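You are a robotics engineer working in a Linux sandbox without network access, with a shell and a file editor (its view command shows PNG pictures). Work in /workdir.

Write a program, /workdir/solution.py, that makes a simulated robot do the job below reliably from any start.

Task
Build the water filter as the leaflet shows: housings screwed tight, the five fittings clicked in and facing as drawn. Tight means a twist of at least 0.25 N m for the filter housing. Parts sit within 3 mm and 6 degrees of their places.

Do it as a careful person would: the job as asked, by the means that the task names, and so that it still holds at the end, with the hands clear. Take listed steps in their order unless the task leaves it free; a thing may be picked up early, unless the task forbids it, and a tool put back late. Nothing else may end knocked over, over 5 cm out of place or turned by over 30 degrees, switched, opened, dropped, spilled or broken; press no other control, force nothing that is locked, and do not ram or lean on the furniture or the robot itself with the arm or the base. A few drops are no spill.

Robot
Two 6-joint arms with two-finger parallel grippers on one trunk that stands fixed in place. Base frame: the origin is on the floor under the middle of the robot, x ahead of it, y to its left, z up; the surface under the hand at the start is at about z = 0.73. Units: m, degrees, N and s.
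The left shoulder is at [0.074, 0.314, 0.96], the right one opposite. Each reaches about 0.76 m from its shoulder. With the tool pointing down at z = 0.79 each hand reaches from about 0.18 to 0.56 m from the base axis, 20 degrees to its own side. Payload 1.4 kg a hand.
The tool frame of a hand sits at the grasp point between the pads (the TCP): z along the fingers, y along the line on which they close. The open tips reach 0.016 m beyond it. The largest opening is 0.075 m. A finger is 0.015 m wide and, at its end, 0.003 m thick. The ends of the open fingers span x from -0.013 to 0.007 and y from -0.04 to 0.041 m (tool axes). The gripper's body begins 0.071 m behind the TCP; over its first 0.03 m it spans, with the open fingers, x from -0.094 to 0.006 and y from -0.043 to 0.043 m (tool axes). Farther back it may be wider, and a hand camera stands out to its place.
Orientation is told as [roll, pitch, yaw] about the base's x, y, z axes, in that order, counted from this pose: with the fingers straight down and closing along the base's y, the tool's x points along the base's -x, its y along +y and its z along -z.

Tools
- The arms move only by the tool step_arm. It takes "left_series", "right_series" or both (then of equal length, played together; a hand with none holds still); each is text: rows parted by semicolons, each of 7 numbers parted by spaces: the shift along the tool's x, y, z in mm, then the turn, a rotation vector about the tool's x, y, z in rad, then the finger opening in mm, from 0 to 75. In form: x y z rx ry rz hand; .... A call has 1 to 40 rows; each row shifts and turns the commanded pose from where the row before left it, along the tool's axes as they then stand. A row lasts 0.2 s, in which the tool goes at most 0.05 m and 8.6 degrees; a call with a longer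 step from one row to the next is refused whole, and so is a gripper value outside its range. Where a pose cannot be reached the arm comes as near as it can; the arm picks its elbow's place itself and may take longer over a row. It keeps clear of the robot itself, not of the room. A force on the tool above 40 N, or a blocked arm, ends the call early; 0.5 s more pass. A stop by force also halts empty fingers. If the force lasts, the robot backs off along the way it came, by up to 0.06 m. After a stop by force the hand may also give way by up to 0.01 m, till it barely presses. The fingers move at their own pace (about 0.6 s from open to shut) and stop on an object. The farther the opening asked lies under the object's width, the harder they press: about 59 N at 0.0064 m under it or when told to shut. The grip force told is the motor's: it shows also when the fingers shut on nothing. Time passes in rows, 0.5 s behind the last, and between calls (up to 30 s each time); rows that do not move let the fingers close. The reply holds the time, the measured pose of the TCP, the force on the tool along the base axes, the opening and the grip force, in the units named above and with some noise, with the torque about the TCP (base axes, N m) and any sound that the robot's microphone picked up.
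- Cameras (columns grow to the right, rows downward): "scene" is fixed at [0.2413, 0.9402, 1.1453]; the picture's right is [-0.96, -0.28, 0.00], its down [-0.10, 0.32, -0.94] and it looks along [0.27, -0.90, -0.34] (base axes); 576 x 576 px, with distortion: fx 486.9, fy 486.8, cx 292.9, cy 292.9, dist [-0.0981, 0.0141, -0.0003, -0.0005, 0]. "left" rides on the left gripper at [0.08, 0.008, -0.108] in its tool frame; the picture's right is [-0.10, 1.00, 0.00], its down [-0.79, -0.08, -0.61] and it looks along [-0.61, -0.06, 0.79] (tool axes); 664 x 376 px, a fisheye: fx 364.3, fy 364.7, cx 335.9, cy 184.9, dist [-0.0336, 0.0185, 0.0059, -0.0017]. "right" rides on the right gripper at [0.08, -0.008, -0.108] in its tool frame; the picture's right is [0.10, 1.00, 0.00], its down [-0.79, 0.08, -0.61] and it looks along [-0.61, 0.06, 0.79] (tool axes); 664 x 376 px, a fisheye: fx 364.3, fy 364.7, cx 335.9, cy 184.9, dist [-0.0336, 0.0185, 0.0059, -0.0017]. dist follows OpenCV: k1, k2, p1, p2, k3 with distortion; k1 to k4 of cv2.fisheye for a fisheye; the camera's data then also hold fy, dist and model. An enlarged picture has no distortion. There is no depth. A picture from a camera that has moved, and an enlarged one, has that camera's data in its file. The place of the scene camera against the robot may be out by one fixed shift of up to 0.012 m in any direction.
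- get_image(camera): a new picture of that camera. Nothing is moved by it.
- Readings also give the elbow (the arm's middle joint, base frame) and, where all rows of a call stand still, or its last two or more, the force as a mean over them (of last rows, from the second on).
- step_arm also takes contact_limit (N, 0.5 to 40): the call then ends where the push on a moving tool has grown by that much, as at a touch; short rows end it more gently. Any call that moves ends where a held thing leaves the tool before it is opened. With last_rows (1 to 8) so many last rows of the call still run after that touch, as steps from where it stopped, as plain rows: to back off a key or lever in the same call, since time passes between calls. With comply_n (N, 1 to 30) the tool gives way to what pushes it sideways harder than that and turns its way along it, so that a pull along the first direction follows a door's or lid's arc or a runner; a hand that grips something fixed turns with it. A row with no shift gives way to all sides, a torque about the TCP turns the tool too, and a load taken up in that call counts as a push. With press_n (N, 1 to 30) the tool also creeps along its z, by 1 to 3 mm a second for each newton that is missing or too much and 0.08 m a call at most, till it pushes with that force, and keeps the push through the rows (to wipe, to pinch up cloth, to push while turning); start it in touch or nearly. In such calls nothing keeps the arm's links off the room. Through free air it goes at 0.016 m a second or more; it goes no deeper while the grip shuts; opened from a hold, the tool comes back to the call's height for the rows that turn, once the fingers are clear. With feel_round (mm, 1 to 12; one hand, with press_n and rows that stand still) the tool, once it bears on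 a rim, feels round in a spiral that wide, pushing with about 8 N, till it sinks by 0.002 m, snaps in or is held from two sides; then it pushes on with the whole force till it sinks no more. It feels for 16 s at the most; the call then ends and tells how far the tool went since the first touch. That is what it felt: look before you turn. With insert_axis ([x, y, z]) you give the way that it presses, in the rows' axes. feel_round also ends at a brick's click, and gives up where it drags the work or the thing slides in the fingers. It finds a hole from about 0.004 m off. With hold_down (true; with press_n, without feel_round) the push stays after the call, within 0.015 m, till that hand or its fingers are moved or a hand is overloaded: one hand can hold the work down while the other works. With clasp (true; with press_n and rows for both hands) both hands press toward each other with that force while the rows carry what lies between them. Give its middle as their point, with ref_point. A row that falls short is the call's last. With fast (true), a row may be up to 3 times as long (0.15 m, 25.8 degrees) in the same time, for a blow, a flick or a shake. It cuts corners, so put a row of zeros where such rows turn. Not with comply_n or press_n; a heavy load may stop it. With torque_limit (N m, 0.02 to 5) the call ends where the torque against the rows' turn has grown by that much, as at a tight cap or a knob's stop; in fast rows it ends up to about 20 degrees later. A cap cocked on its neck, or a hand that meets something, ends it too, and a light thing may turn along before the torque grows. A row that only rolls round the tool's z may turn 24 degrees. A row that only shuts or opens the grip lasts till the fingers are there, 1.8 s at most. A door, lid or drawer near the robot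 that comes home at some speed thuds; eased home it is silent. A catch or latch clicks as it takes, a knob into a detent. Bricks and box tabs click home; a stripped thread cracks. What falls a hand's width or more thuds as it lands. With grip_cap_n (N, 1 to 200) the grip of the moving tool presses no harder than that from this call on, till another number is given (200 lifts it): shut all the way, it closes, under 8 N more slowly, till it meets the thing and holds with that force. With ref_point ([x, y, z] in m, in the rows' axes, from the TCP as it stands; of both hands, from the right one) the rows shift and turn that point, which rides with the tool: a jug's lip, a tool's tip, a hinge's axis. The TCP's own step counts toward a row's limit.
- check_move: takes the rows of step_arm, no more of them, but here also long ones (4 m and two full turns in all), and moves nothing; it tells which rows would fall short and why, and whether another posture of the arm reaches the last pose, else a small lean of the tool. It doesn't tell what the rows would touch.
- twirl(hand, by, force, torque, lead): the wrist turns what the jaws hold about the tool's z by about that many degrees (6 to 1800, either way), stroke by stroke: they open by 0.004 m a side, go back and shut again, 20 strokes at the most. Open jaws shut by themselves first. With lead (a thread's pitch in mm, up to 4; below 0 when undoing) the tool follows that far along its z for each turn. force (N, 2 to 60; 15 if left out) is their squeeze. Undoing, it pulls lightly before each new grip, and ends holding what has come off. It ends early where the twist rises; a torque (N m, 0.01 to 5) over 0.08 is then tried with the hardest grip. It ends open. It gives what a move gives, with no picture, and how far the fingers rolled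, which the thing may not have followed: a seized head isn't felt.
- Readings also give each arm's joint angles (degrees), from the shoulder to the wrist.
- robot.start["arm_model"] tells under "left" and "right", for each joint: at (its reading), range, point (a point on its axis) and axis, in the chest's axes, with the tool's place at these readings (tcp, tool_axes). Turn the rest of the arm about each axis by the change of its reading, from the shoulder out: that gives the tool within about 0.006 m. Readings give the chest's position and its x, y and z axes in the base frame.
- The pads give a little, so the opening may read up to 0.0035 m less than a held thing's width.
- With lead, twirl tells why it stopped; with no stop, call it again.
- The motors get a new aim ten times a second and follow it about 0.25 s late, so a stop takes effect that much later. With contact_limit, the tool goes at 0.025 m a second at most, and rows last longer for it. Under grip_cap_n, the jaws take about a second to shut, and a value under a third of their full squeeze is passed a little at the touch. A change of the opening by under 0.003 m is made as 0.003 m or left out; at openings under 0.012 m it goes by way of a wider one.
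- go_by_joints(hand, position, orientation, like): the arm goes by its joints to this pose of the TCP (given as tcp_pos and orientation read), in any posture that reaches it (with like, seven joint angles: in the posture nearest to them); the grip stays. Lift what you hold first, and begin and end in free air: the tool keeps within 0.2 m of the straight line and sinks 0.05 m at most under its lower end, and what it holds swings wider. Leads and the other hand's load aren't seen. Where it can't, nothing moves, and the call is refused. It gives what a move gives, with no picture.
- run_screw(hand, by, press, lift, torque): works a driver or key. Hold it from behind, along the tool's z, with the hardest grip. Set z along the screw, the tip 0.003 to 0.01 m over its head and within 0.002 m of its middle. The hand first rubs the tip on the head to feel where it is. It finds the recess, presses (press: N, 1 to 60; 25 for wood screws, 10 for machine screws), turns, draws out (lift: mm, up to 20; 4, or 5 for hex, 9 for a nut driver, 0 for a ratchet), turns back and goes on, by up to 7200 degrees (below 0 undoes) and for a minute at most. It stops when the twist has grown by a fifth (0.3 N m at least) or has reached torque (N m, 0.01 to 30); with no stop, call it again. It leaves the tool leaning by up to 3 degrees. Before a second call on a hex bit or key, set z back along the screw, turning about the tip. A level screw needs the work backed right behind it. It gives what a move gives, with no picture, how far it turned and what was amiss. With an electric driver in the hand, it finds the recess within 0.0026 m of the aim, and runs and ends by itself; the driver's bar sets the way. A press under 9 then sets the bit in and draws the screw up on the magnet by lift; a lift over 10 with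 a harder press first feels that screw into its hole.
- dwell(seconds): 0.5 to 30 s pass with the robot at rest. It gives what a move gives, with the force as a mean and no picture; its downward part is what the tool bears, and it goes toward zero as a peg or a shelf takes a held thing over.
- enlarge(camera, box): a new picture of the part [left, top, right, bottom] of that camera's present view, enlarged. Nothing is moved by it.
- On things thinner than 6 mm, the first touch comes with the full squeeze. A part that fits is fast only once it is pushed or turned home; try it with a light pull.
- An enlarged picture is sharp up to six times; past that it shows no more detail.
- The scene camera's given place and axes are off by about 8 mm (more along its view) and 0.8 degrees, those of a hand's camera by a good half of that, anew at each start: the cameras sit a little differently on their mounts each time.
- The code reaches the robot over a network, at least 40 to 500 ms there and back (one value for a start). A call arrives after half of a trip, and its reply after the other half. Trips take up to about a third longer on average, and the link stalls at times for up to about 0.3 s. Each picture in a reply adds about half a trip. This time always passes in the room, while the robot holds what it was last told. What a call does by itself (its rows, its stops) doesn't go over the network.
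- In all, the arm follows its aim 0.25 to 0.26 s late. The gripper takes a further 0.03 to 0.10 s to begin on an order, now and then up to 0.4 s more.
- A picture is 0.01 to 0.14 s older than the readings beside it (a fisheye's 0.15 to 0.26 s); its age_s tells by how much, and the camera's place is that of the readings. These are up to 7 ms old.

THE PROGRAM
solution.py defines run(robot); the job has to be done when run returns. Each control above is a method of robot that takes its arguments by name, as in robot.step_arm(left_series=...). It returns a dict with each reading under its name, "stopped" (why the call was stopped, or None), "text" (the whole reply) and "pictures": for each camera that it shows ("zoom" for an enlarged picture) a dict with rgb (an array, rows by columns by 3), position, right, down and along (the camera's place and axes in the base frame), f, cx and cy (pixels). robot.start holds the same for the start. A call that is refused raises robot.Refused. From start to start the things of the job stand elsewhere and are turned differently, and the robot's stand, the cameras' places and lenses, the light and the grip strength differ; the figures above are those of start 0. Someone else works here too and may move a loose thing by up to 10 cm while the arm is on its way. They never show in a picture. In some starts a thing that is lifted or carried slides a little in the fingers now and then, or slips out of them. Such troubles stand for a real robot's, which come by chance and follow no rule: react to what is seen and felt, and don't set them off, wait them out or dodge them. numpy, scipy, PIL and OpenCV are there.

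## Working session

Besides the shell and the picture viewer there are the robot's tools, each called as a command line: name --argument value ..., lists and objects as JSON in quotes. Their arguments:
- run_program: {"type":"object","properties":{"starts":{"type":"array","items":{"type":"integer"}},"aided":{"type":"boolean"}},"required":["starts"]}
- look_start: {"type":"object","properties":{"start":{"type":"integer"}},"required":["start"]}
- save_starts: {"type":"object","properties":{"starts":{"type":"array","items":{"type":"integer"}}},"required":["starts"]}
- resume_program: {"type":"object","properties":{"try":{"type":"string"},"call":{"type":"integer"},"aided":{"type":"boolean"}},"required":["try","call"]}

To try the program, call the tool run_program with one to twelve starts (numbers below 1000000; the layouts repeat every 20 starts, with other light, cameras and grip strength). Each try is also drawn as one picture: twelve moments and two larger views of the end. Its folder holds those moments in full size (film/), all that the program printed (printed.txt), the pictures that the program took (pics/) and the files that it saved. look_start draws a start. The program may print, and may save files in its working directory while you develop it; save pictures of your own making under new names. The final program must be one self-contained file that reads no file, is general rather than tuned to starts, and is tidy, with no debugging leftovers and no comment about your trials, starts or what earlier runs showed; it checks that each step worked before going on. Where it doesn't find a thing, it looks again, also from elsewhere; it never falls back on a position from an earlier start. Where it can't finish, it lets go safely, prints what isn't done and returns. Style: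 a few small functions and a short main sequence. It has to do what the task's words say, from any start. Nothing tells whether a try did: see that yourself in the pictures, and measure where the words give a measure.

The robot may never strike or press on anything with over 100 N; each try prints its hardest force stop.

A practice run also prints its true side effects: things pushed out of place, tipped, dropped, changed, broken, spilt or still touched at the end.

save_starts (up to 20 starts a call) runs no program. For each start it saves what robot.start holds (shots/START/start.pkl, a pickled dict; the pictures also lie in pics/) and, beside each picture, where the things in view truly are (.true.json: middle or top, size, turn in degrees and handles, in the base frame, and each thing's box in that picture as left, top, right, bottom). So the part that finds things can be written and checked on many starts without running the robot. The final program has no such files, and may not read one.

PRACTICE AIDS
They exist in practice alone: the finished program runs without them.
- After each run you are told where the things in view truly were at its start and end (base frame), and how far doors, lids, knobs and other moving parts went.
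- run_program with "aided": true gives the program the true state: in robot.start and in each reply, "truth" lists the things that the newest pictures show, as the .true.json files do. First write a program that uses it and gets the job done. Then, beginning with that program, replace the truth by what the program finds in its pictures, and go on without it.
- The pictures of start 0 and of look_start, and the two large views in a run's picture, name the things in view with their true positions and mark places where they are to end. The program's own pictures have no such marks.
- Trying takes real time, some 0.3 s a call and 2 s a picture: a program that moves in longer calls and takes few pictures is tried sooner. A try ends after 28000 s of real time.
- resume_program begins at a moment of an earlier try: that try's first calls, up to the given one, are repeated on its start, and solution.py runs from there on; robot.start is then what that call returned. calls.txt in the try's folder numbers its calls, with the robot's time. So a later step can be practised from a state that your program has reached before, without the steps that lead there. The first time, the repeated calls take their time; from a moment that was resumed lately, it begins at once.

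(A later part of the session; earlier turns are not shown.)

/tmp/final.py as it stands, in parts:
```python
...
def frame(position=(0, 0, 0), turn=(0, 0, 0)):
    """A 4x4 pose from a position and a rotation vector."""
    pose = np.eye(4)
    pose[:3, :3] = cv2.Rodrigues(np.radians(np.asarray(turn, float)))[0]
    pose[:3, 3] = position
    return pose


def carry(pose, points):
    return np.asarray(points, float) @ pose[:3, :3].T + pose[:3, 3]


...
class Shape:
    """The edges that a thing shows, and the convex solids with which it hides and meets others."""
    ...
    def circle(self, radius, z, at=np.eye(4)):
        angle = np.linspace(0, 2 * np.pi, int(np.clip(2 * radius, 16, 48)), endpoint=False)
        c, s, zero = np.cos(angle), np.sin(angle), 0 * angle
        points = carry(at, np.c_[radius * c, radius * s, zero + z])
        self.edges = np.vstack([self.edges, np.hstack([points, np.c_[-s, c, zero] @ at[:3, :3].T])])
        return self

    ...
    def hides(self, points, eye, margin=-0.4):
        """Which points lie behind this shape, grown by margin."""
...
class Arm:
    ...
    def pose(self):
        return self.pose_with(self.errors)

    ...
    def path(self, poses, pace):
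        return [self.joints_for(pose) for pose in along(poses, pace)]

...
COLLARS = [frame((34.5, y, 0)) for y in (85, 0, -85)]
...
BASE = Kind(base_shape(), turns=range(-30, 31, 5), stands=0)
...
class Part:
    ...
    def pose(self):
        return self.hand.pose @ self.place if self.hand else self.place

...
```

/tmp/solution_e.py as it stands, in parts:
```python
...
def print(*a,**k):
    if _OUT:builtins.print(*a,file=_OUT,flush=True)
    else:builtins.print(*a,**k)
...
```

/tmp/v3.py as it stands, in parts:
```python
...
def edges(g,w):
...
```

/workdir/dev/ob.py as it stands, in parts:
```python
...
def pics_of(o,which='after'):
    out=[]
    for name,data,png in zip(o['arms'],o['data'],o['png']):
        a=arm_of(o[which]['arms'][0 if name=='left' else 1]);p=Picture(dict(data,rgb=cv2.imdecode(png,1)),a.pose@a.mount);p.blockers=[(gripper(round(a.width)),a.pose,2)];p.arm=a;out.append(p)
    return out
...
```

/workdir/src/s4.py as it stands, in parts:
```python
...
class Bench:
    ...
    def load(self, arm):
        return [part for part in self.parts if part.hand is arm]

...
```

```bash
cd /workdir; cat src/s1.py
```

```text
"""Build the water filter of the leaflet. Lengths are in mm, angles in degrees, forces in N.

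The arms' readings are some millimetres and degrees out, so each hand finds its true place by laying a model of
the filter's base onto its camera's pictures. Parts are found, and measured in the grip, in the same way.
"""
import itertools
import re
from contextlib import suppress
from dataclasses import dataclass, replace
from functools import lru_cache

import cv2
import numpy as np
from scipy.linalg import block_diag
from scipy.spatial import ConvexHull
from scipy.spatial.transform import Rotation


class Trouble(Exception):
    """A step did not work."""


# ---------------------------------------------------------------- poses


def frame(position=(0, 0, 0), turn=(0, 0, 0)):
    """A 4x4 pose from a position and a rotation vector."""
    pose = np.eye(4)
    pose[:3, :3] = cv2.Rodrigues(np.radians(np.asarray(turn, float)))[0]
    pose[:3, 3] = position
    return pose


def carry(pose, points):
    return np.asarray(points, float) @ pose[:3, :3].T + pose[:3, 3]


def inverse(pose):
    return np.linalg.inv(pose)


def nudged(pose, step):
    """The pose shifted by step[:3] and turned about its own origin by step[3:], in outer axes."""
    moved = frame(turn=step[3:]) @ pose
    moved[:3, 3] = pose[:3, 3] + step[:3]
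    return moved


def raised(pose, height):
    return frame((0, 0, height)) @ pose


def turned_by(pose, angle):
    return pose @ frame(turn=(0, 0, angle))


def yaw_of(pose):
    return np.degrees(np.arctan2(-pose[0, 1], pose[1, 1]))


def upright(pose):
    return frame(pose[:3, 3], (0, 0, yaw_of(pose)))


def between(start, end):
    """The step for which nudged(start, step) is end."""
    turn = Rotation.from_matrix(end[:3, :3] @ start[:3, :3].T).as_rotvec(degrees=True)
    return np.r_[end[:3, 3] - start[:3, 3], turn]


def slopes_of(poses_of, x, step=0.01):
    """How each of the poses that poses_of(x) gives moves with each entry of x."""
    moved = np.array([poses_of(x + step * unit) for unit in np.eye(len(x))])
    change = (moved - poses_of(x)) / step
    spin = np.degrees(change[..., :3, :3] @ moved[..., :3, :3].swapaxes(-1, -2))
    return np.concatenate([change[..., :3, 3], spin[..., (2, 0, 1), (1, 2, 0)]], axis=-1).transpose(1, 2, 0)


def along(poses, pace):
    """Poses on straight lines through these, at most pace mm and a fifth as many degrees apart."""
    for start, goal in zip(poses, poses[1:]):
        step = between(start, goal)
        count = int(np.ceil(max(np.linalg.norm(step[:3]), 5 * np.linalg.norm(step[3:])) / pace))
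        for k in range(1, count + 1):
            yield nudged(start, step * k / count)


# ---------------------------------------------------------------- shapes


class Shape:
    """The edges that a thing shows, and the convex solids with which it hides and meets others."""

    def __init__(self):
        self.edges = np.zeros((0, 6))
        self.skin = np.zeros((0, 3))
        self.flanks, self.solids = [], []

    def line(self, a, b, spacing=4):
        a, b = np.array(a, float), np.array(b, float)
        length = np.linalg.norm(b - a)
        count = max(1, int(length / spacing))
        points = a + np.outer((np.arange(count) + 0.5) / count, b - a)
        self.edges = np.vstack([self.edges, np.hstack([points, np.tile((b - a) / length, (count, 1))])])
        return self

    def loop(self, corners, spacing=4):
        for a, b in zip(corners, np.roll(corners, 1, axis=0)):
            self.line(a, b, spacing)
        return self

    def circle(self, radius, z, at=np.eye(4)):
        angle = np.linspace(0, 2 * np.pi, int(np.clip(2 * radius, 16, 48)), endpoint=False)
        c, s, zero = np.cos(angle), np.sin(angle), 0 * angle
        points = carry(at, np.c_[radius * c, radius * s, zero + z])
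        self.edges = np.vstack([self.edges, np.hstack([points, np.c_[-s, c, zero] @ at[:3, :3].T])])
        return self

    def lump(self, corners):
        """A solid round these corners, without edges to look for."""
        planes = np.unique(ConvexHull(corners).equations.round(6), axis=0) * (1, 1, 1, -1)
        self.solids.append((planes, None))
        spans = [np.linspace(low, high, 2 + int((high - low) / 9)) for low, high in zip(corners.min(0), corners.max(0))]
        points = np.stack(np.meshgrid(*spans), axis=-1).reshape(-1, 3)
        depth = (planes[:, 3] - points @ planes[:, :3].T).min(1)
        self.skin = np.vstack([self.skin, corners, points[np.abs(depth) < 3]])
        return self

    def box(self, low, high, spacing=4):
        (x0, y0, z0), (x1, y1, z1) = low, high
        plan = [(x0, y0), (x1, y0), (x1, y1), (x0, y1)]
        for z in (z0, z1):
            self.loop([(x, y, z) for x, y in plan], spacing)
        for x, y in plan:
            self.line((x, y, z0), (x, y, z1), spacing)
        return self.lump(corners_of(low, high))

    def turned(self, profile, bore=0, at=np.eye(4), rims=True):
        """A solid of revolution from its (radius, z) outline, bottom to top."""
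        for radius, z in profile * rims:
            self.circle(radius, z, at)
        for (r0, z0), (r1, z1) in zip(profile, profile[1:]):
            if z1 > z0:
                self.flanks.append((r0, z0, r1, z1, at))
                hollow = cone_planes(bore + 1, z0 - 9, bore + 1, z1 + 9, at) if bore else None
                self.solids.append((cone_planes(r0, z0, r1, z1, at), hollow))
                for radius, z in np.linspace((r0, z0), (r1, z1), 2 + int((z1 - z0) / 8)):
                    self.skin = np.vstack([self.skin, Shape().circle(radius, z, at).edges[::2, :3]])
        if bore:
            self.circle(bore, profile[0][1], at).circle(bore, profile[-1][1], at)
        return self

    def outline(self, eye):
        """Edge points with their directions, the flanks' included, as seen from eye."""
        found = [self.edges]
        for r0, z0, r1, z1, at in self.flanks:
            x, y, z = carry(inverse(at), eye)
            cosine = (r0 + (r1 - r0) * (z - z0) / (z1 - z0)) / max(np.hypot(x, y), 1e-6)
            if abs(cosine) < 1 and z1 - z0 > 3:
                for angle in np.arctan2(y, x) + np.arccos(cosine) * np.array([1, -1]):
                    out = np.array([np.cos(angle), np.sin(angle), 0])
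                    ends = carry(at, [out * r0 + (0, 0, z0), out * r1 + (0, 0, z1)])
                    found.append(Shape().line(*ends, spacing=3).edges)
        return np.vstack(found)

    def hides(self, points, eye, margin=-0.4):
        """Which points lie behind this shape, grown by margin."""
        hidden = np.zeros(len(points), bool)
        for planes, hollow in self.solids:
            enter, leave = crossing(planes, points, eye, margin)
            enter, leave = np.maximum(enter, 0), np.minimum(leave, 1)
            struck = enter < leave
            if hollow is not None:
                start, end = crossing(hollow, points, eye, -margin - 1)
                struck &= (start > enter) | (end < leave)
            hidden |= struck
        return hidden

    def distances(self, points):
        """Roughly how far each point lies outside this shape."""
        return np.min([(points @ planes[:, :3].T - planes[:, 3]).max(1) for planes, _ in self.solids], axis=0)


def corners_of(low, high):
    return np.array(list(itertools.product(*zip(low, high))), float)


def cone_planes(r0, z0, r1, z1, at):
    angle = np.linspace(0, 2 * np.pi, 24, endpoint=False)
    slope = (r1 - r0) / (z1 - z0)
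    sides = np.c_[np.cos(angle), np.sin(angle), np.full(24, -slope), np.full(24, r0 - slope * z0)]
    planes = np.vstack([sides / np.hypot(1, slope), [0, 0, 1, z1], [0, 0, -1, -z0]])
    normals = planes[:, :3] @ at[:3, :3].T
    return np.c_[normals, planes[:, 3] + normals @ at[:3, 3]]


def crossing(planes, points, eye, margin):
    """Where the rays from the points to the eye enter and leave a convex solid (0 to 1)."""
    room = planes[:, 3] + margin - points @ planes[:, :3].T
    rate = (eye - points) @ planes[:, :3].T
    share = room / np.where(np.abs(rate) < 1e-9, 1e-9, rate)
    return np.where(rate < 0, share, -np.inf).max(1), np.where(rate >= 0, share, np.inf).min(1)


# ---------------------------------------------------------------- pictures

GAMMA = 1.8


class Picture:
    def __init__(self, data, pose):
        self.data, self.pose, self.blockers = data, pose, []
        self.rgb = cv2.GaussianBlur(np.asarray(data["rgb"], np.float32), (0, 0), 0.7)
        self.edge_maps = lru_cache(lambda blur: edge_maps(self.rgb, blur))

    def project(self, points):
        """Pixels of points that are given in the camera's own frame."""
        data = self.data
        side = np.maximum(np.hypot(points[..., 0], points[..., 1]), 1e-9)
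        if data.get("model") == "fisheye":
            angle = np.arctan2(side, points[..., 2])
            out = angle * np.polyval(np.r_[data["dist"][::-1], 1], np.minimum(angle, 1.3) ** 2)
        else:
            out = side / np.maximum(points[..., 2], 1e-3)
        focus = data["f"], data.get("fy", data["f"])
        return points[..., :2] * (out / side)[..., None] * focus + (data["cx"], data["cy"])

    def within(self, pixels, border=3):
        return np.all((pixels > border) & (pixels < np.array(self.rgb.shape[1::-1]) - 1 - border), axis=-1)

    def sample(self, pixels):
        flat = pixels.reshape(len(pixels), -1, 2).astype(np.float32)
        values = cv2.remap(self.rgb, flat[..., 0], flat[..., 1], cv2.INTER_LINEAR, borderMode=cv2.BORDER_REPLICATE)
        return values.reshape(pixels.shape[:-1] + (3,))

    def colours(self, points):
        """The picture's colours at these places, and whether it shows them."""
        pixels = self.project(carry(inverse(self.pose), points))
        shown = self.within(pixels)
        for other, place, margin in self.blockers:
            shown &= ~other.hides(carry(inverse(place), points), carry(inverse(place), self.pose[:3, 3]), margin)
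        return self.sample(pixels), shown

    def visible(self, shape, pose, blockers=()):
        """The edges that the shape shows at this pose, in its own frame; blockers are (shape, pose, margin)."""
        eye = self.pose[:3, 3]
        edges = shape.outline(carry(inverse(pose), eye))
        edges = edges[self.within(self.project(carry(inverse(self.pose) @ pose, edges[:, :3])))]
        for other, place, margin in [(shape, pose, -0.4), *blockers]:
            into = inverse(place)
            edges = edges[~other.hides(carry(into @ pose, edges[:, :3]), carry(into, eye), margin)]
        return edges


def pixels_and_normals(picture, edges, pose):
    pixels = picture.project(carry(pose, edges[:, :3]))
    along = picture.project(carry(pose, edges[:, :3] + 0.1 * edges[:, 3:])) - pixels
    along /= np.maximum(np.linalg.norm(along, axis=1, keepdims=True), 1e-9)
    return pixels, along[:, ::-1] * (-1, 1)


def nearest_edges(picture, pixels, normals, reach):
    """For each pixel, how far along its normal the picture has an edge, and how clear that is (0 to 1)."""
    offsets = np.arange(-reach - 1.5, reach + 1.6, 0.5)
    line = pixels[:, None] + offsets[:, None] * normals[:, None]
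    aside = 1.2 * normals[:, None, ::-1] * (1, -1)
    light = sum(picture.sample(line + k * aside) for k in (-1, 0, 1)) / 3
    light = 255 * (light / 255) ** GAMMA
    steep = np.linalg.norm((light[:, 2:] - light[:, :-2]) / (light.mean(1, keepdims=True) + 25), axis=2)
    before, middle, after = steep[:, :-2], steep[:, 1:-1], steep[:, 2:]
    clear = middle ** 2 / (middle ** 2 + 0.05 ** 2)
    merit = (middle >= before) * (middle >= after) * clear * middle ** 0.3 * np.exp(-(offsets[2:-2] / reach) ** 2)
    pick = np.arange(len(pixels)), merit.argmax(1)
    fine = (after[pick] - before[pick]) / np.maximum(2 * middle[pick] - before[pick] - after[pick], 1e-6)
    return offsets[2:-2][pick[1]] + 0.25 * np.clip(fine, -1, 1), clear[pick] * (merit[pick] > 0)


def fit(sights, poses_of, doubt, start=None, reaches=(8, 6, 4, 3, 2, 2, 2)):
    """Lay edges onto pictures. Each sight is (picture, edges); poses_of(x) gives their poses in the cameras'
    frames for the unknowns x, which are expected round zero with the covariance doubt.
    Returns x, its covariance and, for each sight, how much of its edges was met and of how much."""
    belief = np.linalg.inv(doubt)
    x = np.zeros(len(doubt)) if start is None else start
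    couplings = slopes_of(poses_of, x)
    for reach in reaches:
        normal, right, met = belief.copy(), -belief @ x, []
        for (picture, edges), pose, coupling in zip(sights, poses_of(x), couplings):
            if not len(edges):
                met.append((0, 0))
                continue
            pixels, normals = pixels_and_normals(picture, edges, pose)
            moved = [picture.project(carry(nudged(pose, step), edges[:, :3])) for step in 0.01 * np.eye(6)]
            slopes = ((moved - pixels) * normals).sum(2).T / 0.01 @ coupling
            miss, clear = nearest_edges(picture, pixels, normals, reach)
            weight = clear * picture.within(pixels) / (1 + (2.5 * miss / reach) ** 2)
            normal += slopes.T @ (slopes * weight[:, None])
            right += slopes.T @ (weight * miss)
            worth = 1 - 0.7 * np.abs(edges[:, 5])
            met.append((worth @ ((clear > 0.3) & (np.abs(miss) < 1.2)), worth.sum()))
        x = x + np.linalg.solve(normal, right)
    return x, np.linalg.inv(normal), np.array(met)


def share_of(met):
    """The share of edges that were met; a few alone do not count for much."""
    return met[:, 0].sum() / max(20, met[:, 1].sum())


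def edge_maps(rgb, blur):
    """Edge strength for each of eight normal directions."""
    dx, dy = (cv2.Sobel(np.log(rgb + 25), cv2.CV_32F, i, 1 - i) / 8 for i in (1, 0))
    total = (dx ** 2 + dy ** 2).sum(2)
    maps = []
    for angle in np.arange(8) * np.pi / 8:
        power = ((dx * np.cos(angle) + dy * np.sin(angle)) ** 2).sum(2)
        strength = ((power / (total + 1e-9)) ** 4 * total / (total + 0.05 ** 2)).astype(np.float32)
        maps.append(cv2.GaussianBlur(strength, (0, 0), blur) - cv2.GaussianBlur(strength, (0, 0), 4 * blur))
    return np.array(maps)


def edge_scores(picture, edges, poses, blur=2):
    """How well the edges lie on the picture's for each of many poses in the camera's frame."""
    maps, scores = picture.edge_maps(blur), []
    for batch in np.array_split(poses, 1 + len(poses) * len(edges) // 200000):
        points = edges[:, :3] @ batch[:, :3, :3].transpose(0, 2, 1) + batch[:, None, :3, 3]
        pixels = picture.project(points)
        along = picture.project(points + edges[:, 3:] @ batch[:, :3, :3].transpose(0, 2, 1)) - pixels
        way = np.round(np.arctan2(along[..., 0], -along[..., 1]) * 8 / np.pi).astype(int) % 8
        inside = picture.within(pixels)
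        column, row = np.moveaxis(np.round(pixels * inside[..., None]).astype(int), -1, 0)
        scores.append((maps[way, row, column] * inside).mean(1))
    return np.concatenate(scores)


def grid(*ranges):
    """All combinations of steps, each range given as (extent to either side, spacing)."""
    return np.array(list(itertools.product(*(np.arange(-(e // s), e // s + 1) * s for e, s in ranges))), float)
```

```bash
cd /workdir; export OMP_NUM_THREADS=1; cat dev/head.py 2>/dev/null | head -80; ls dev; cat > /tmp/c.py <<'E'
import sys;sys.path.insert(0,'dev')
from ob import *
import re
rows=[]
for d in sorted(glob.glob('runs/04[5-9]_*')+glob.glob('runs/05*_*')):
    try:obs=[o for o in pickle.load(open(d+'/obs.pkl','rb')) if o['tag']=='press_ring']
    except Exception as e:continue
    lines=[l.strip() for l in open(d+'/out.txt') if l.startswith('    down')]
    for o,l in zip(obs,lines):
        try:p=pics_of(o)[0]
        except Exception as e:print(d,e);break
        c=min(COLLARS,key=lambda c:np.linalg.norm(c[:2,3]-carry(p.arm.pose,(0,0,60))[:2]))
        def br(points):
            colours, shown = p.colours(points)
            return colours[shown & ~BASE.shape.hides(points, p.pose[:3, 3], 1)].max(1)
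        ci=br(carry(c, Shape().circle(27.8, 2).edges[:, :3]));be=br(Shape().circle(37, 2, frame((*c[:2, 3], 0))).edges[:, :3])
        rows.append((d,l,ci,be,c,p.data,p.pose))
        m=np.median(be)
        print(d[5:],l,'| n',len(ci),'med %.0f ring %.0f'%(m,np.median(ci)),'top',np.round(np.sort(ci)[::-1][[0,1,2,4]]/m,2))
pickle.dump(rows,open('/tmp/rings.pkl','wb'))
E
timeout 550 python /tmp/c.py > /tmp/rings.txt; wc -l /tmp/rings.txt; awk '$3<1' /tmp/rings.txt | cut -c1-170
```

```text
base.py
blk.py
blk2.py
blk3.py
cal1.py
cal2.pkl
cal2.py
common.py
crop.py
dbg.py
e1.py
e10.py
e11.py
e12.py
e13.py
e14.py
e15.py
e16.py
e17.py
e18.py
e19.py
e2.py
e20.py
e21.py
e22.py
e23.py
e24.py
e25.py
e26.py
e27.py
e3.py
e4.py
e5.py
e6.py
e7.py
e8.py
e9.py
elb2.py
fake.py
fing.py
geo.py
hooks.py
mk.sh
mont.py
mounts.pkl
o.sh
ob.py
off.py
ov.py
pfit.py
plot.py
replay.py
steps.py
sub.py
sum.sh
sv.py
sv2.py
sv3.py
t4.py
t5.py
t6.py
t7.py
tap2.py
tap3.py
tapfit.py
tapscan.py
trace.py
vis.py
455 /tmp/rings.txt
048_start1 down 0.10 T36,84,12/-120.0/20 | n 30 med 226 ring 175 top [0.94 0.93 0.93 0.92]
048_start1 down 0.13 T36,84,12/-121.0/19 | n 30 med 201 ring 154 top [0.93 0.92 0.91 0.91]
048_start2 down 0.23 T34,85,10/-120.0/12 | n 30 med 147 ring 80 top [0.62 0.61 0.6  0.59]
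048_start2 down 0.23 T34,85,10/-120.0/12 | n 30 med 154 ring 82 top [0.6  0.59 0.59 0.58]
048_start2 down 0.23 T34,85,9/-120.0/12 | n 30 med 153 ring 88 top [0.64 0.62 0.62 0.61]
048_start2 down 0.23 T34,85,9/-120.0/11 | n 30 med 148 ring 77 top [0.59 0.59 0.59 0.56]
048_start2 down 0.21 T34,85,9/-120.0/11 | n 29 med 162 ring 88 top [0.61 0.6  0.59 0.58]
048_start2 down 0.23 T34,85,9/-120.0/11 | n 30 med 154 ring 81 top [0.58 0.58 0.57 0.55]
048_start2 down 0.27 T34,85,9/-120.0/11 | n 30 med 144 ring 74 top [0.59 0.58 0.58 0.56]
048_start2 down 0.23 T34,85,9/-119.0/10 | n 30 med 158 ring 81 top [0.58 0.56 0.56 0.54]
048_start2 down 0.27 T34,85,9/-119.0/10 | n 30 med 145 ring 76 top [0.56 0.56 0.56 0.55]
048_start2 down 0.27 T34,85,9/-119.0/10 | n 30 med 152 ring 76 top [0.55 0.55 0.54 0.54]
048_start2 down 0.33 T32,-2,12/-120.0/20 | n 30 med 121 ring 67 top [1.39 1.31 1.22 0.92]
048_start2 down 0.33 T32,-3,13/-121.0/21 | n 30 med 110 ring 64 top [1.43 1.41 1.3  1.01]
048_start2 down 0.07 T36,-84,12/-138.0/20 | n 30 med 143 ring 96 top [0.86 0.85 0.81 0.74]
048_start2 down 0.20 T36,-85,10/-138.0/15 | n 29 med 170 ring 90 top [0.59 0.59 0.59 0.57]
048_start2 down 0.20 T36,-85,10/-138.0/15 | n 29 med 167 ring 89 top [0.62 0.61 0.6  0.59]
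048_start2 down 0.20 T36,-85,10/-138.0/15 | n 29 med 165 ring 86 top [0.63 0.59 0.59 0.57]
048_start2 down 0.20 T36,-85,10/-138.0/15 | n 29 med 168 ring 85 top [0.65 0.61 0.61 0.58]
048_start2 down 0.20 T36,-85,10/-138.0/15 | n 29 med 158 ring 84 top [0.62 0.6  0.59 0.57]
048_start2 down 0.20 T36,-85,10/-138.0/15 | n 29 med 169 ring 88 top [0.61 0.59 0.59 0.57]
048_start2 down 0.20 T36,-85,10/-138.0/15 | n 29 med 169 ring 85 top [0.62 0.6  0.59 0.56]
048_start2 down 0.20 T36,-85,10/-137.0/15 | n 29 med 179 ring 91 top [0.61 0.59 0.59 0.57]
048_start2 down 0.20 T34,-85,10/-137.0/15 | n 29 med 194 ring 97 top [0.63 0.58 0.57 0.56]
048_start23 down 0.23 T38,88,13/-124.0/21 | n 30 med 161 ring 84 top [0.86 0.83 0.83 0.76]
048_start23 down 0.23 T38,88,13/-124.0/21 | n 30 med 174 ring 91 top [0.85 0.83 0.83 0.78]
048_start23 down 0.20 T34,1,11/-122.0/16 | n 30 med 135 ring 60 top [0.68 0.67 0.67 0.66]
048_start23 down 0.43 T34,0,9/-123.0/10 | n 30 med 119 ring 55 top [0.8  0.8  0.79 0.77]
048_start23 down 0.37 T34,0,9/-123.0/10 | n 30 med 121 ring 49 top [0.8  0.79 0.77 0.76]
048_start23 down 0.30 T34,0,9/-123.0/10 | n 30 med 118 ring 55 top [0.79 0.79 0.78 0.76]
048_start23 down 0.37 T34,0,9/-123.0/9 | n 30 med 123 ring 52 top [0.8  0.79 0.78 0.77]
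048_start23 down 0.40 T34,0,9/-123.0/9 | n 30 med 122 ring 50 top [0.8  0.8  0.78 0.75]
048_start4 down 0.27 T38,88,13/-122.0/21 | n 30 med 151 ring 102 top [0.8  0.8  0.79 0.79]
048_start4 down 0.27 T38,88,13/-122.0/21 | n 30 med 155 ring 103 top [0.81 0.81 0.81 0.79]
048_start4 down 0.27 T34,0,9/-117.0/13 | n 30 med 139 ring 91 top [0.72 0.7  0.7  0.68]
048_start4 down 0.27 T34,0,9/-117.0/12 | n 30 med 136 ring 87 top [0.7  0.7  0.7  0.69]
048_start4 down 0.27 T34,0,9/-117.0/12 | n 30 med 126 ring 82 top [0.71 0.7  0.7  0.69]
048_start4 down 0.27 T34,0,9/-116.0/12 | n 30 med 131 ring 81 top [0.67 0.67 0.67 0.66]
048_start4 down 0.27 T34,0,8/-116.0/12 | n 30 med 138 ring 88 top [0.7  0.7  0.69 0.67]
048_start4 down 0.27 T34,0,8/-116.0/12 | n 30 med 129 ring 79 top [0.67 0.67 0.67 0.65]
048_start4 down 0.23 T34,-85,10/-131.0/13 | n 29 med 131 ring 87 top [0.81 0.78 0.75 0.73]
048_start4 down 0.27 T34,-85,9/-131.0/12 | n 29 med 129 ring 83 top [0.86 0.79 0.74 0.73]
048_start5 down 0.80 T34,86,11/-120.0/17 | n 30 med 136 ring 28 top [0.4  0.4  0.39 0.37]
048_start5 down 0.73 T34,86,11/-120.0/17 | n 30 med 135 ring 28 top [0.42 0.42 0.41 0.39]
048_start5 down 0.77 T34,85,10/-119.0/16 | n 30 med 148 ring 32 top [0.48 0.45 0.42 0.39]
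048_start5 down 0.70 T34,85,11/-119.0/16 | n 30 med 137 ring 30 top [0.45 0.45 0.44 0.42]
048_start5 down 0.73 T34,85,10/-119.0/16 | n 30 med 146 ring 34 top [0.47 0.44 0.43 0.4 ]
048_start5 down 0.73 T34,85,10/-119.0/16 | n 30 med 150 ring 34 top [0.44 0.44 0.42 0.4 ]
048_start5 down 0.70 T34,85,10/-119.0/15 | n 30 med 142 ring 33 top [0.42 0.42 0.41 0.41]
048_start5 down 0.73 T34,85,10/-119.0/15 | n 30 med 145 ring 34 top [0.4  0.4  0.39 0.37]
048_start5 down 0.70 T34,85,10/-119.0/15 | n 30 med 144 ring 33 top [0.49 0.45 0.44 0.41]
048_start5 down 0.77 T34,85,10/-118.0/15 | n 30 med 144 ring 34 top [0.44 0.43 0.43 0.37]
048_start5 down 0.80 T34,85,10/-118.0/15 | n 30 med 142 ring 33 top [0.45 0.42 0.4  0.38]
048_start5 down 0.73 T34,85,10/-118.0/15 | n 30 med 143 ring 31 top [0.43 0.41 0.41 0.4 ]
048_start5 down 0.73 T34,85,10/-118.0/15 | n 30 med 150 ring 33 top [0.43 0.4  0.4  0.36]
048_start5 down 0.80 T34,85,10/-118.0/15 | n 30 med 136 ring 29 top [0.44 0.4  0.37 0.36]
048_start5 down 0.77 T34,85,10/-118.0/15 | n 30 med 133 ring 28 top [0.44 0.43 0.43 0.39]
048_start5 down 0.87 T34,85,10/-118.0/15 | n 30 med 146 ring 32 top [0.39 0.38 0.38 0.35]
048_start5 down 0.77 T34,85,10/-118.0/15 | n 30 med 136 ring 30 top [0.43 0.42 0.39 0.38]
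048_start5 down 0.80 T34,85,10/-118.0/15 | n 30 med 145 ring 30 top [0.4  0.39 0.38 0.37]
048_start5 down 0.87 T34,85,10/-117.0/15 | n 30 med 132 ring 26 top [0.42 0.41 0.37 0.34]
048_start5 down 0.83 T34,85,10/-117.0/15 | n 30 med 140 ring 28 top [0.42 0.39 0.37 0.36]
048_start5 down 0.80 T34,85,10/-117.0/14 | n 30 med 147 ring 33 top [0.41 0.39 0.38 0.36]
048_start5 down 0.93 T34,85,10/-117.0/14 | n 30 med 132 ring 27 top [0.37 0.36 0.35 0.34]
048_start5 down 0.10 T38,-1,12/-120.0/20 | n 30 med 127 ring 89 top [0.77 0.76 0.74 0.74]
048_start5 down 0.10 T38,-1,12/-120.0/20 | n 30 med 119 ring 82 top [0.74 0.73 0.73 0.72]
048_start5 down 0.20 T34,0,10/-96.0/13 | n 30 med 127 ring 74 top [0.66 0.64 0.63 0.62]
048_start5 down 0.20 T34,0,10/-96.0/13 | n 30 med 116 ring 68 top [0.67 0.65 0.64 0.63]
048_start5 down 0.23 T34,0,10/-96.0/13 | n 30 med 117 ring 67 top [0.63 0.61 0.61 0.6 ]
048_start5 down 0.23 T34,0,10/-96.0/13 | n 30 med 117 ring 68 top [0.65 0.65 0.62 0.62]
048_start5 down 0.23 T34,0,9/-95.0/13 | n 30 med 113 ring 67 top [0.64 0.63 0.63 0.62]
048_start5 down 0.23 T34,0,9/-95.0/13 | n 30 med 123 ring 71 top [0.62 0.61 0.6  0.6 ]
048_start5 down 0.27 T34,0,9/-95.0/13 | n 30 med 109 ring 63 top [0.66 0.65 0.64 0.62]
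048_start5 down 0.27 T34,0,9/-95.0/13 | n 30 med 124 ring 71 top [0.64 0.62 0.62 0.62]
048_start5 down 0.27 T34,0,9/-94.0/12 | n 30 med 112 ring 62 top [0.62 0.6  0.6  0.59]
048_start5 down 0.27 T34,0,9/-94.0/12 | n 30 med 126 ring 72 top [0.64 0.63 0.62 0.61]
048_start5 down 0.27 T34,0,8/-94.0/12 | n 30 med 119 ring 67 top [0.62 0.62 0.61 0.6 ]
048_start5 down 0.07 T36,-84,11/-134.0/18 | n 30 med 109 ring 61 top [0.82 0.76 0.69 0.67]
048_start5 down 0.13 T36,-84,11/-134.0/18 | n 30 med 114 ring 66 top [0.81 0.71 0.69 0.65]
048_start6 down 0.13 T36,84,12/-121.0/19 | n 30 med 209 ring 157 top [0.88 0.84 0.83 0.83]
048_start6 down 0.13 T36,84,12/-121.0/19 | n 30 med 192 ring 148 top [0.84 0.84 0.83 0.82]
048_start6 down 0.13 T36,-1,12/-118.0/20 | n 30 med 171 ring 135 top [0.88 0.88 0.88 0.87]
048_start6 down 0.13 T36,-1,12/-118.0/20 | n 30 med 171 ring 132 top [0.88 0.88 0.88 0.87]
048_start6 down 0.50 T38,-88,13/-137.0/22 | n 30 med 209 ring 68 top [0.94 0.94 0.93 0.92]
048_start6 down 0.50 T36,-88,12/-137.0/20 | n 29 med 192 ring 63 top [0.96 0.93 0.91 0.9 ]
049_start2 down 0.43 T32,-2,12/-118.0/20 | n 30 med 129 ring 62 top [1.4  1.32 1.14 0.85]
049_start2 down 0.47 T32,-2,12/-116.0/20 | n 30 med 126 ring 53 top [1.26 1.2  1.07 0.83]
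049_start2 down 0.60 T34,-1,11/-93.0/17 | n 30 med 123 ring 35 top [0.7  0.69 0.67 0.66]
049_start2 down 0.50 T34,0,8/-86.0/11 | n 29 med 121 ring 41 top [0.7  0.64 0.64 0.53]
049_start2 down 0.47 T34,0,8/-86.0/11 | n 30 med 124 ring 45 top [0.6  0.6  0.59 0.56]
049_start23 down 0.43 T36,88,12/-124.0/21 | n 30 med 165 ring 72 top [0.53 0.52 0.52 0.49]
049_start23 down 0.53 T34,87,12/-126.0/20 | n 30 med 166 ring 49 top [0.43 0.43 0.43 0.42]
049_start23 down 0.97 T34,85,2/-155.0/0 | n 30 med 198 ring 26 top [0.35 0.32 0.28 0.23]
049_start23 down 0.77 T34,0,11/-120.0/17 | n 30 med 110 ring 27 top [0.53 0.53 0.52 0.48]
049_start23 down 0.77 T34,0,11/-120.0/17 | n 30 med 117 ring 31 top [0.55 0.53 0.51 0.5 ]
049_start4 down 0.40 T36,87,12/-123.0/20 | n 30 med 142 ring 72 top [0.76 0.75 0.75 0.72]
049_start4 down 0.33 T36,89,12/-116.0/20 | n 30 med 152 ring 96 top [0.84 0.82 0.81 0.81]
049_start4 down 0.43 T36,3,12/-124.0/21 | n 30 med 144 ring 68 top [0.79 0.79 0.77 0.75]
049_start4 down 0.30 T36,3,13/-124.0/21 | n 30 med 117 ring 72 top [0.82 0.81 0.81 0.8 ]
049_start4 down 0.33 T32,-87,12/-127.0/20 | n 29 med 131 ring 89 top [1.04 0.99 0.96 0.9 ]
049_start4 down 0.30 T32,-88,12/-133.0/20 | n 29 med 123 ring 89 top [1.08 1.03 1.   0.95]
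049_start5 down 0.73 T34,86,11/-122.0/18 | n 30 med 145 ring 32 top [0.48 0.44 0.41 0.4 ]
049_start5 down 0.77 T34,86,11/-122.0/17 | n 30 med 146 ring 32 top [0.48 0.46 0.45 0.4 ]
049_start5 down 0.13 T36,-1,12/-125.0/19 | n 30 med 121 ring 84 top [0.74 0.73 0.73 0.73]
049_start5 down 0.17 T36,0,11/-123.0/18 | n 30 med 118 ring 75 top [0.76 0.74 0.73 0.7 ]
049_start5 down 0.27 T34,-85,10/-131.0/15 | n 30 med 136 ring 54 top [0.56 0.56 0.54 0.5 ]
049_start6 down 0.13 T36,84,12/-120.0/20 | n 30 med 194 ring 152 top [0.86 0.86 0.85 0.85]
049_start6 down 0.20 T34,85,11/-120.0/16 | n 30 med 215 ring 141 top [0.81 0.8  0.8  0.8 ]
049_start6 down 0.10 T36,-1,12/-121.0/21 | n 30 med 169 ring 135 top [0.89 0.89 0.87 0.86]
049_start6 down 0.20 T36,-1,11/-125.0/18 | n 30 med 164 ring 122 top [0.82 0.81 0.81 0.8 ]
049_start6 down 0.33 T36,-85,12/-140.0/19 | n 29 med 197 ring 75 top [0.87 0.87 0.86 0.83]
049_start6 down 0.60 T36,-85,10/-138.0/16 | n 29 med 196 ring 60 top [0.85 0.85 0.84 0.82]
049_start6 down 0.83 T34,-84,2/-178.0/0 | n 30 med 229 ring 30 top [0.43 0.43 0.43 0.38]
049_start9 down 0.23 T36,1,12/-119.0/20 | n 30 med 175 ring 125 top [0.88 0.87 0.85 0.85]
049_start9 down 0.30 T36,2,12/-119.0/20 | n 30 med 191 ring 123 top [0.88 0.88 0.87 0.87]
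049_start9 down 0.23 T36,-81,12/-132.0/20 | n 29 med 171 ring 95 top [0.87 0.84 0.8  0.8 ]
049_start9 down 0.20 T36,-81,13/-133.0/21 | n 29 med 183 ring 98 top [0.91 0.89 0.85 0.81]
050_start36 down 0.97 T34,-84,2/-135.0/0 | n 29 med 172 ring 28 top [0.35 0.28 0.26 0.24]
052_start49 down 0.93 T36,86,2/-112.0/0 | n 30 med 174 ring 21 top [0.39 0.37 0.32 0.3 ]
052_start56 down 0.93 T36,86,2/-112.0/0 | n 29 med 199 ring 30 top [0.39 0.37 0.3  0.28]
053_start65 down 0.97 T34,86,2/-122.0/0 | n 30 med 186 ring 27 top [0.37 0.33 0.31 0.27]
053_start69 down 0.97 T34,86,2/-115.0/0 | n 30 med 183 ring 33 top [0.4  0.35 0.33 0.25]
054_start77 down 0.77 T34,85,2/-123.0/0 | n 30 med 255 ring 74 top [0.43 0.4  0.4  0.37]
054_start77 down 0.70 T34,85,2/-124.0/0 | n 30 med 255 ring 80 top [0.61 0.59 0.52 0.44]
054_start77 down 0.90 T34,85,2/-123.0/0 | n 30 med 255 ring 59 top [0.43 0.4  0.36 0.31]
054_start77 down 0.73 T34,85,2/-124.0/0 | n 31 med 255 ring 81 top [0.49 0.46 0.43 0.42]
054_start77 down 0.73 T34,85,2/-125.0/0 | n 30 med 255 ring 76 top [0.6  0.58 0.51 0.42]
054_start77 down 0.83 T34,85,2/-124.0/0 | n 30 med 255 ring 63 top [0.54 0.51 0.44 0.34]
054_start77 down 0.70 T34,85,2/-125.0/0 | n 30 med 255 ring 80 top [0.56 0.55 0.52 0.42]
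054_start77 down 0.80 T34,85,2/-126.0/0 | n 30 med 255 ring 69 top [0.52 0.49 0.46 0.38]
054_start77 down 0.73 T34,85,2/-128.0/0 | n 30 med 255 ring 75 top [0.68 0.66 0.55 0.48]
054_start77 down 0.87 T34,85,2/-127.0/0 | n 30 med 255 ring 60 top [0.46 0.46 0.44 0.33]
054_start77 down 0.67 T34,85,2/-128.0/0 | n 30 med 255 ring 81 top [0.68 0.64 0.51 0.49]
054_start77 down 0.73 T34,85,2/-128.0/0 | n 30 med 255 ring 71 top [0.68 0.54 0.51 0.38]
054_start77 down 0.83 T34,85,2/-128.0/0 | n 30 med 255 ring 60 top [0.5  0.49 0.43 0.33]
054_start77 down 0.70 T34,85,2/-129.0/0 | n 30 med 255 ring 78 top [0.63 0.55 0.5  0.41]
054_start77 down 0.73 T34,85,2/-129.0/0 | n 30 med 255 ring 71 top [0.58 0.56 0.52 0.42]
054_start77 down 0.73 T34,85,2/-129.0/0 | n 30 med 255 ring 78 top [0.68 0.62 0.54 0.45]
054_start77 down 0.87 T36,85,2/-129.0/0 | n 30 med 255 ring 57 top [0.47 0.45 0.4  0.32]
054_start77 down 0.70 T36,85,2/-130.0/0 | n 30 med 255 ring 81 top [0.46 0.43 0.4  0.38]
054_start77 down 0.83 T36,85,2/-130.0/0 | n 30 med 255 ring 70 top [0.53 0.44 0.42 0.36]
054_start77 down 0.87 T36,85,2/-130.0/0 | n 30 med 255 ring 61 top [0.49 0.45 0.43 0.33]
054_start77 down 0.63 T34,84,2/-131.0/0 | n 30 med 255 ring 84 top [0.63 0.63 0.58 0.5 ]
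054_start77 down 0.70 T34,84,2/-131.0/0 | n 30 med 255 ring 76 top [0.73 0.69 0.57 0.51]
054_start77 down 0.70 T34,84,2/-131.0/0 | n 30 med 255 ring 77 top [0.78 0.58 0.58 0.45]
054_start77 down 0.80 T34,84,2/-131.0/0 | n 30 med 255 ring 61 top [0.69 0.6  0.51 0.4 ]
054_start77 down 0.73 T36,85,2/-130.0/0 | n 30 med 255 ring 78 top [0.48 0.46 0.45 0.38]
054_start77 down 0.70 T34,84,2/-131.0/0 | n 30 med 255 ring 79 top [0.73 0.58 0.57 0.49]
054_start77 down 0.83 T36,85,2/-131.0/0 | n 30 med 255 ring 61 top [0.6  0.55 0.44 0.36]
054_start77 down 0.73 T34,84,2/-131.0/0 | n 31 med 255 ring 77 top [0.55 0.51 0.45 0.42]
054_start78 down 0.93 T36,-85,2/-132.0/0 | n 30 med 144 ring 23 top [0.39 0.36 0.31 0.22]
054_start79 down 0.20 T34,-85,10/-144.0/11 | n 30 med 100 ring 61 top [0.9  0.79 0.78 0.69]
054_start82 down 0.90 T34,86,2/-124.0/0 | n 30 med 246 ring 43 top [0.38 0.37 0.36 0.3 ]
054_start82 down 0.90 T34,85,2/-125.0/0 | n 30 med 253 ring 47 top [0.39 0.39 0.36 0.32]
054_start82 down 0.90 T34,86,2/-125.0/0 | n 30 med 246 ring 40 top [0.37 0.36 0.34 0.3 ]
054_start82 down 0.77 T34,85,2/-125.0/0 | n 30 med 253 ring 48 top [0.43 0.42 0.4  0.37]
054_start82 down 0.87 T34,85,2/-127.0/0 | n 30 med 253 ring 43 top [0.43 0.4  0.37 0.35]
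054_start82 down 0.93 T34,85,2/-127.0/0 | n 30 med 251 ring 40 top [0.37 0.35 0.32 0.32]
054_start82 down 0.83 T34,85,2/-130.0/0 | n 30 med 252 ring 41 top [0.51 0.44 0.4  0.36]
054_start82 down 0.87 T34,85,2/-130.0/0 | n 30 med 252 ring 41 top [0.45 0.39 0.38 0.32]
054_start82 down 0.87 T34,85,2/-130.0/0 | n 30 med 249 ring 37 top [0.4  0.39 0.37 0.35]
054_start82 down 0.83 T34,85,2/-130.0/0 | n 30 med 246 ring 40 top [0.45 0.4  0.37 0.35]
054_start82 down 0.83 T36,85,2/-131.0/0 | n 30 med 254 ring 49 top [0.41 0.39 0.38 0.36]
054_start82 down 0.93 T34,84,2/-131.0/0 | n 30 med 237 ring 38 top [0.4  0.38 0.34 0.32]
054_start82 down 0.93 T36,85,2/-131.0/0 | n 30 med 234 ring 36 top [0.36 0.35 0.33 0.31]
054_start82 down 0.90 T36,85,2/-131.0/0 | n 30 med 253 ring 43 top [0.39 0.39 0.36 0.35]
054_start82 down 0.93 T36,85,2/-131.0/0 | n 30 med 251 ring 42 top [0.36 0.36 0.33 0.31]
054_start82 down 0.93 T36,85,2/-131.0/0 | n 30 med 235 ring 37 top [0.36 0.35 0.33 0.29]
054_start82 down 0.93 T36,85,2/-131.0/0 | n 30 med 230 ring 37 top [0.36 0.35 0.32 0.28]
054_start82 down 0.83 T36,85,2/-132.0/0 | n 30 med 253 ring 48 top [0.4  0.38 0.37 0.36]
054_start82 down 0.93 T36,85,2/-132.0/0 | n 30 med 233 ring 36 top [0.37 0.36 0.35 0.32]
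054_start82 down 0.93 T36,85,2/-132.0/0 | n 30 med 249 ring 40 top [0.38 0.36 0.35 0.32]
054_start82 down 0.87 T34,84,2/-132.0/0 | n 30 med 253 ring 42 top [0.42 0.4  0.38 0.35]
054_start82 down 0.83 T36,84,2/-133.0/0 | n 30 med 250 ring 40 top [0.44 0.41 0.37 0.36]
054_start82 down 0.80 T34,84,2/-134.0/0 | n 30 med 254 ring 42 top [0.55 0.47 0.41 0.39]
054_start82 down 0.83 T34,84,2/-134.0/0 | n 30 med 223 ring 33 top [0.56 0.5  0.38 0.36]
054_start82 down 0.87 T34,84,2/-134.0/0 | n 30 med 251 ring 40 top [0.56 0.5  0.4  0.37]
054_start82 down 0.80 T34,84,2/-134.0/0 | n 30 med 253 ring 39 top [0.54 0.52 0.4  0.36]
054_start82 down 0.80 T34,84,2/-134.0/0 | n 30 med 253 ring 42 top [0.52 0.46 0.44 0.36]
054_start82 down 0.90 T36,84,2/-135.0/0 | n 30 med 254 ring 40 top [0.41 0.4  0.38 0.35]
```

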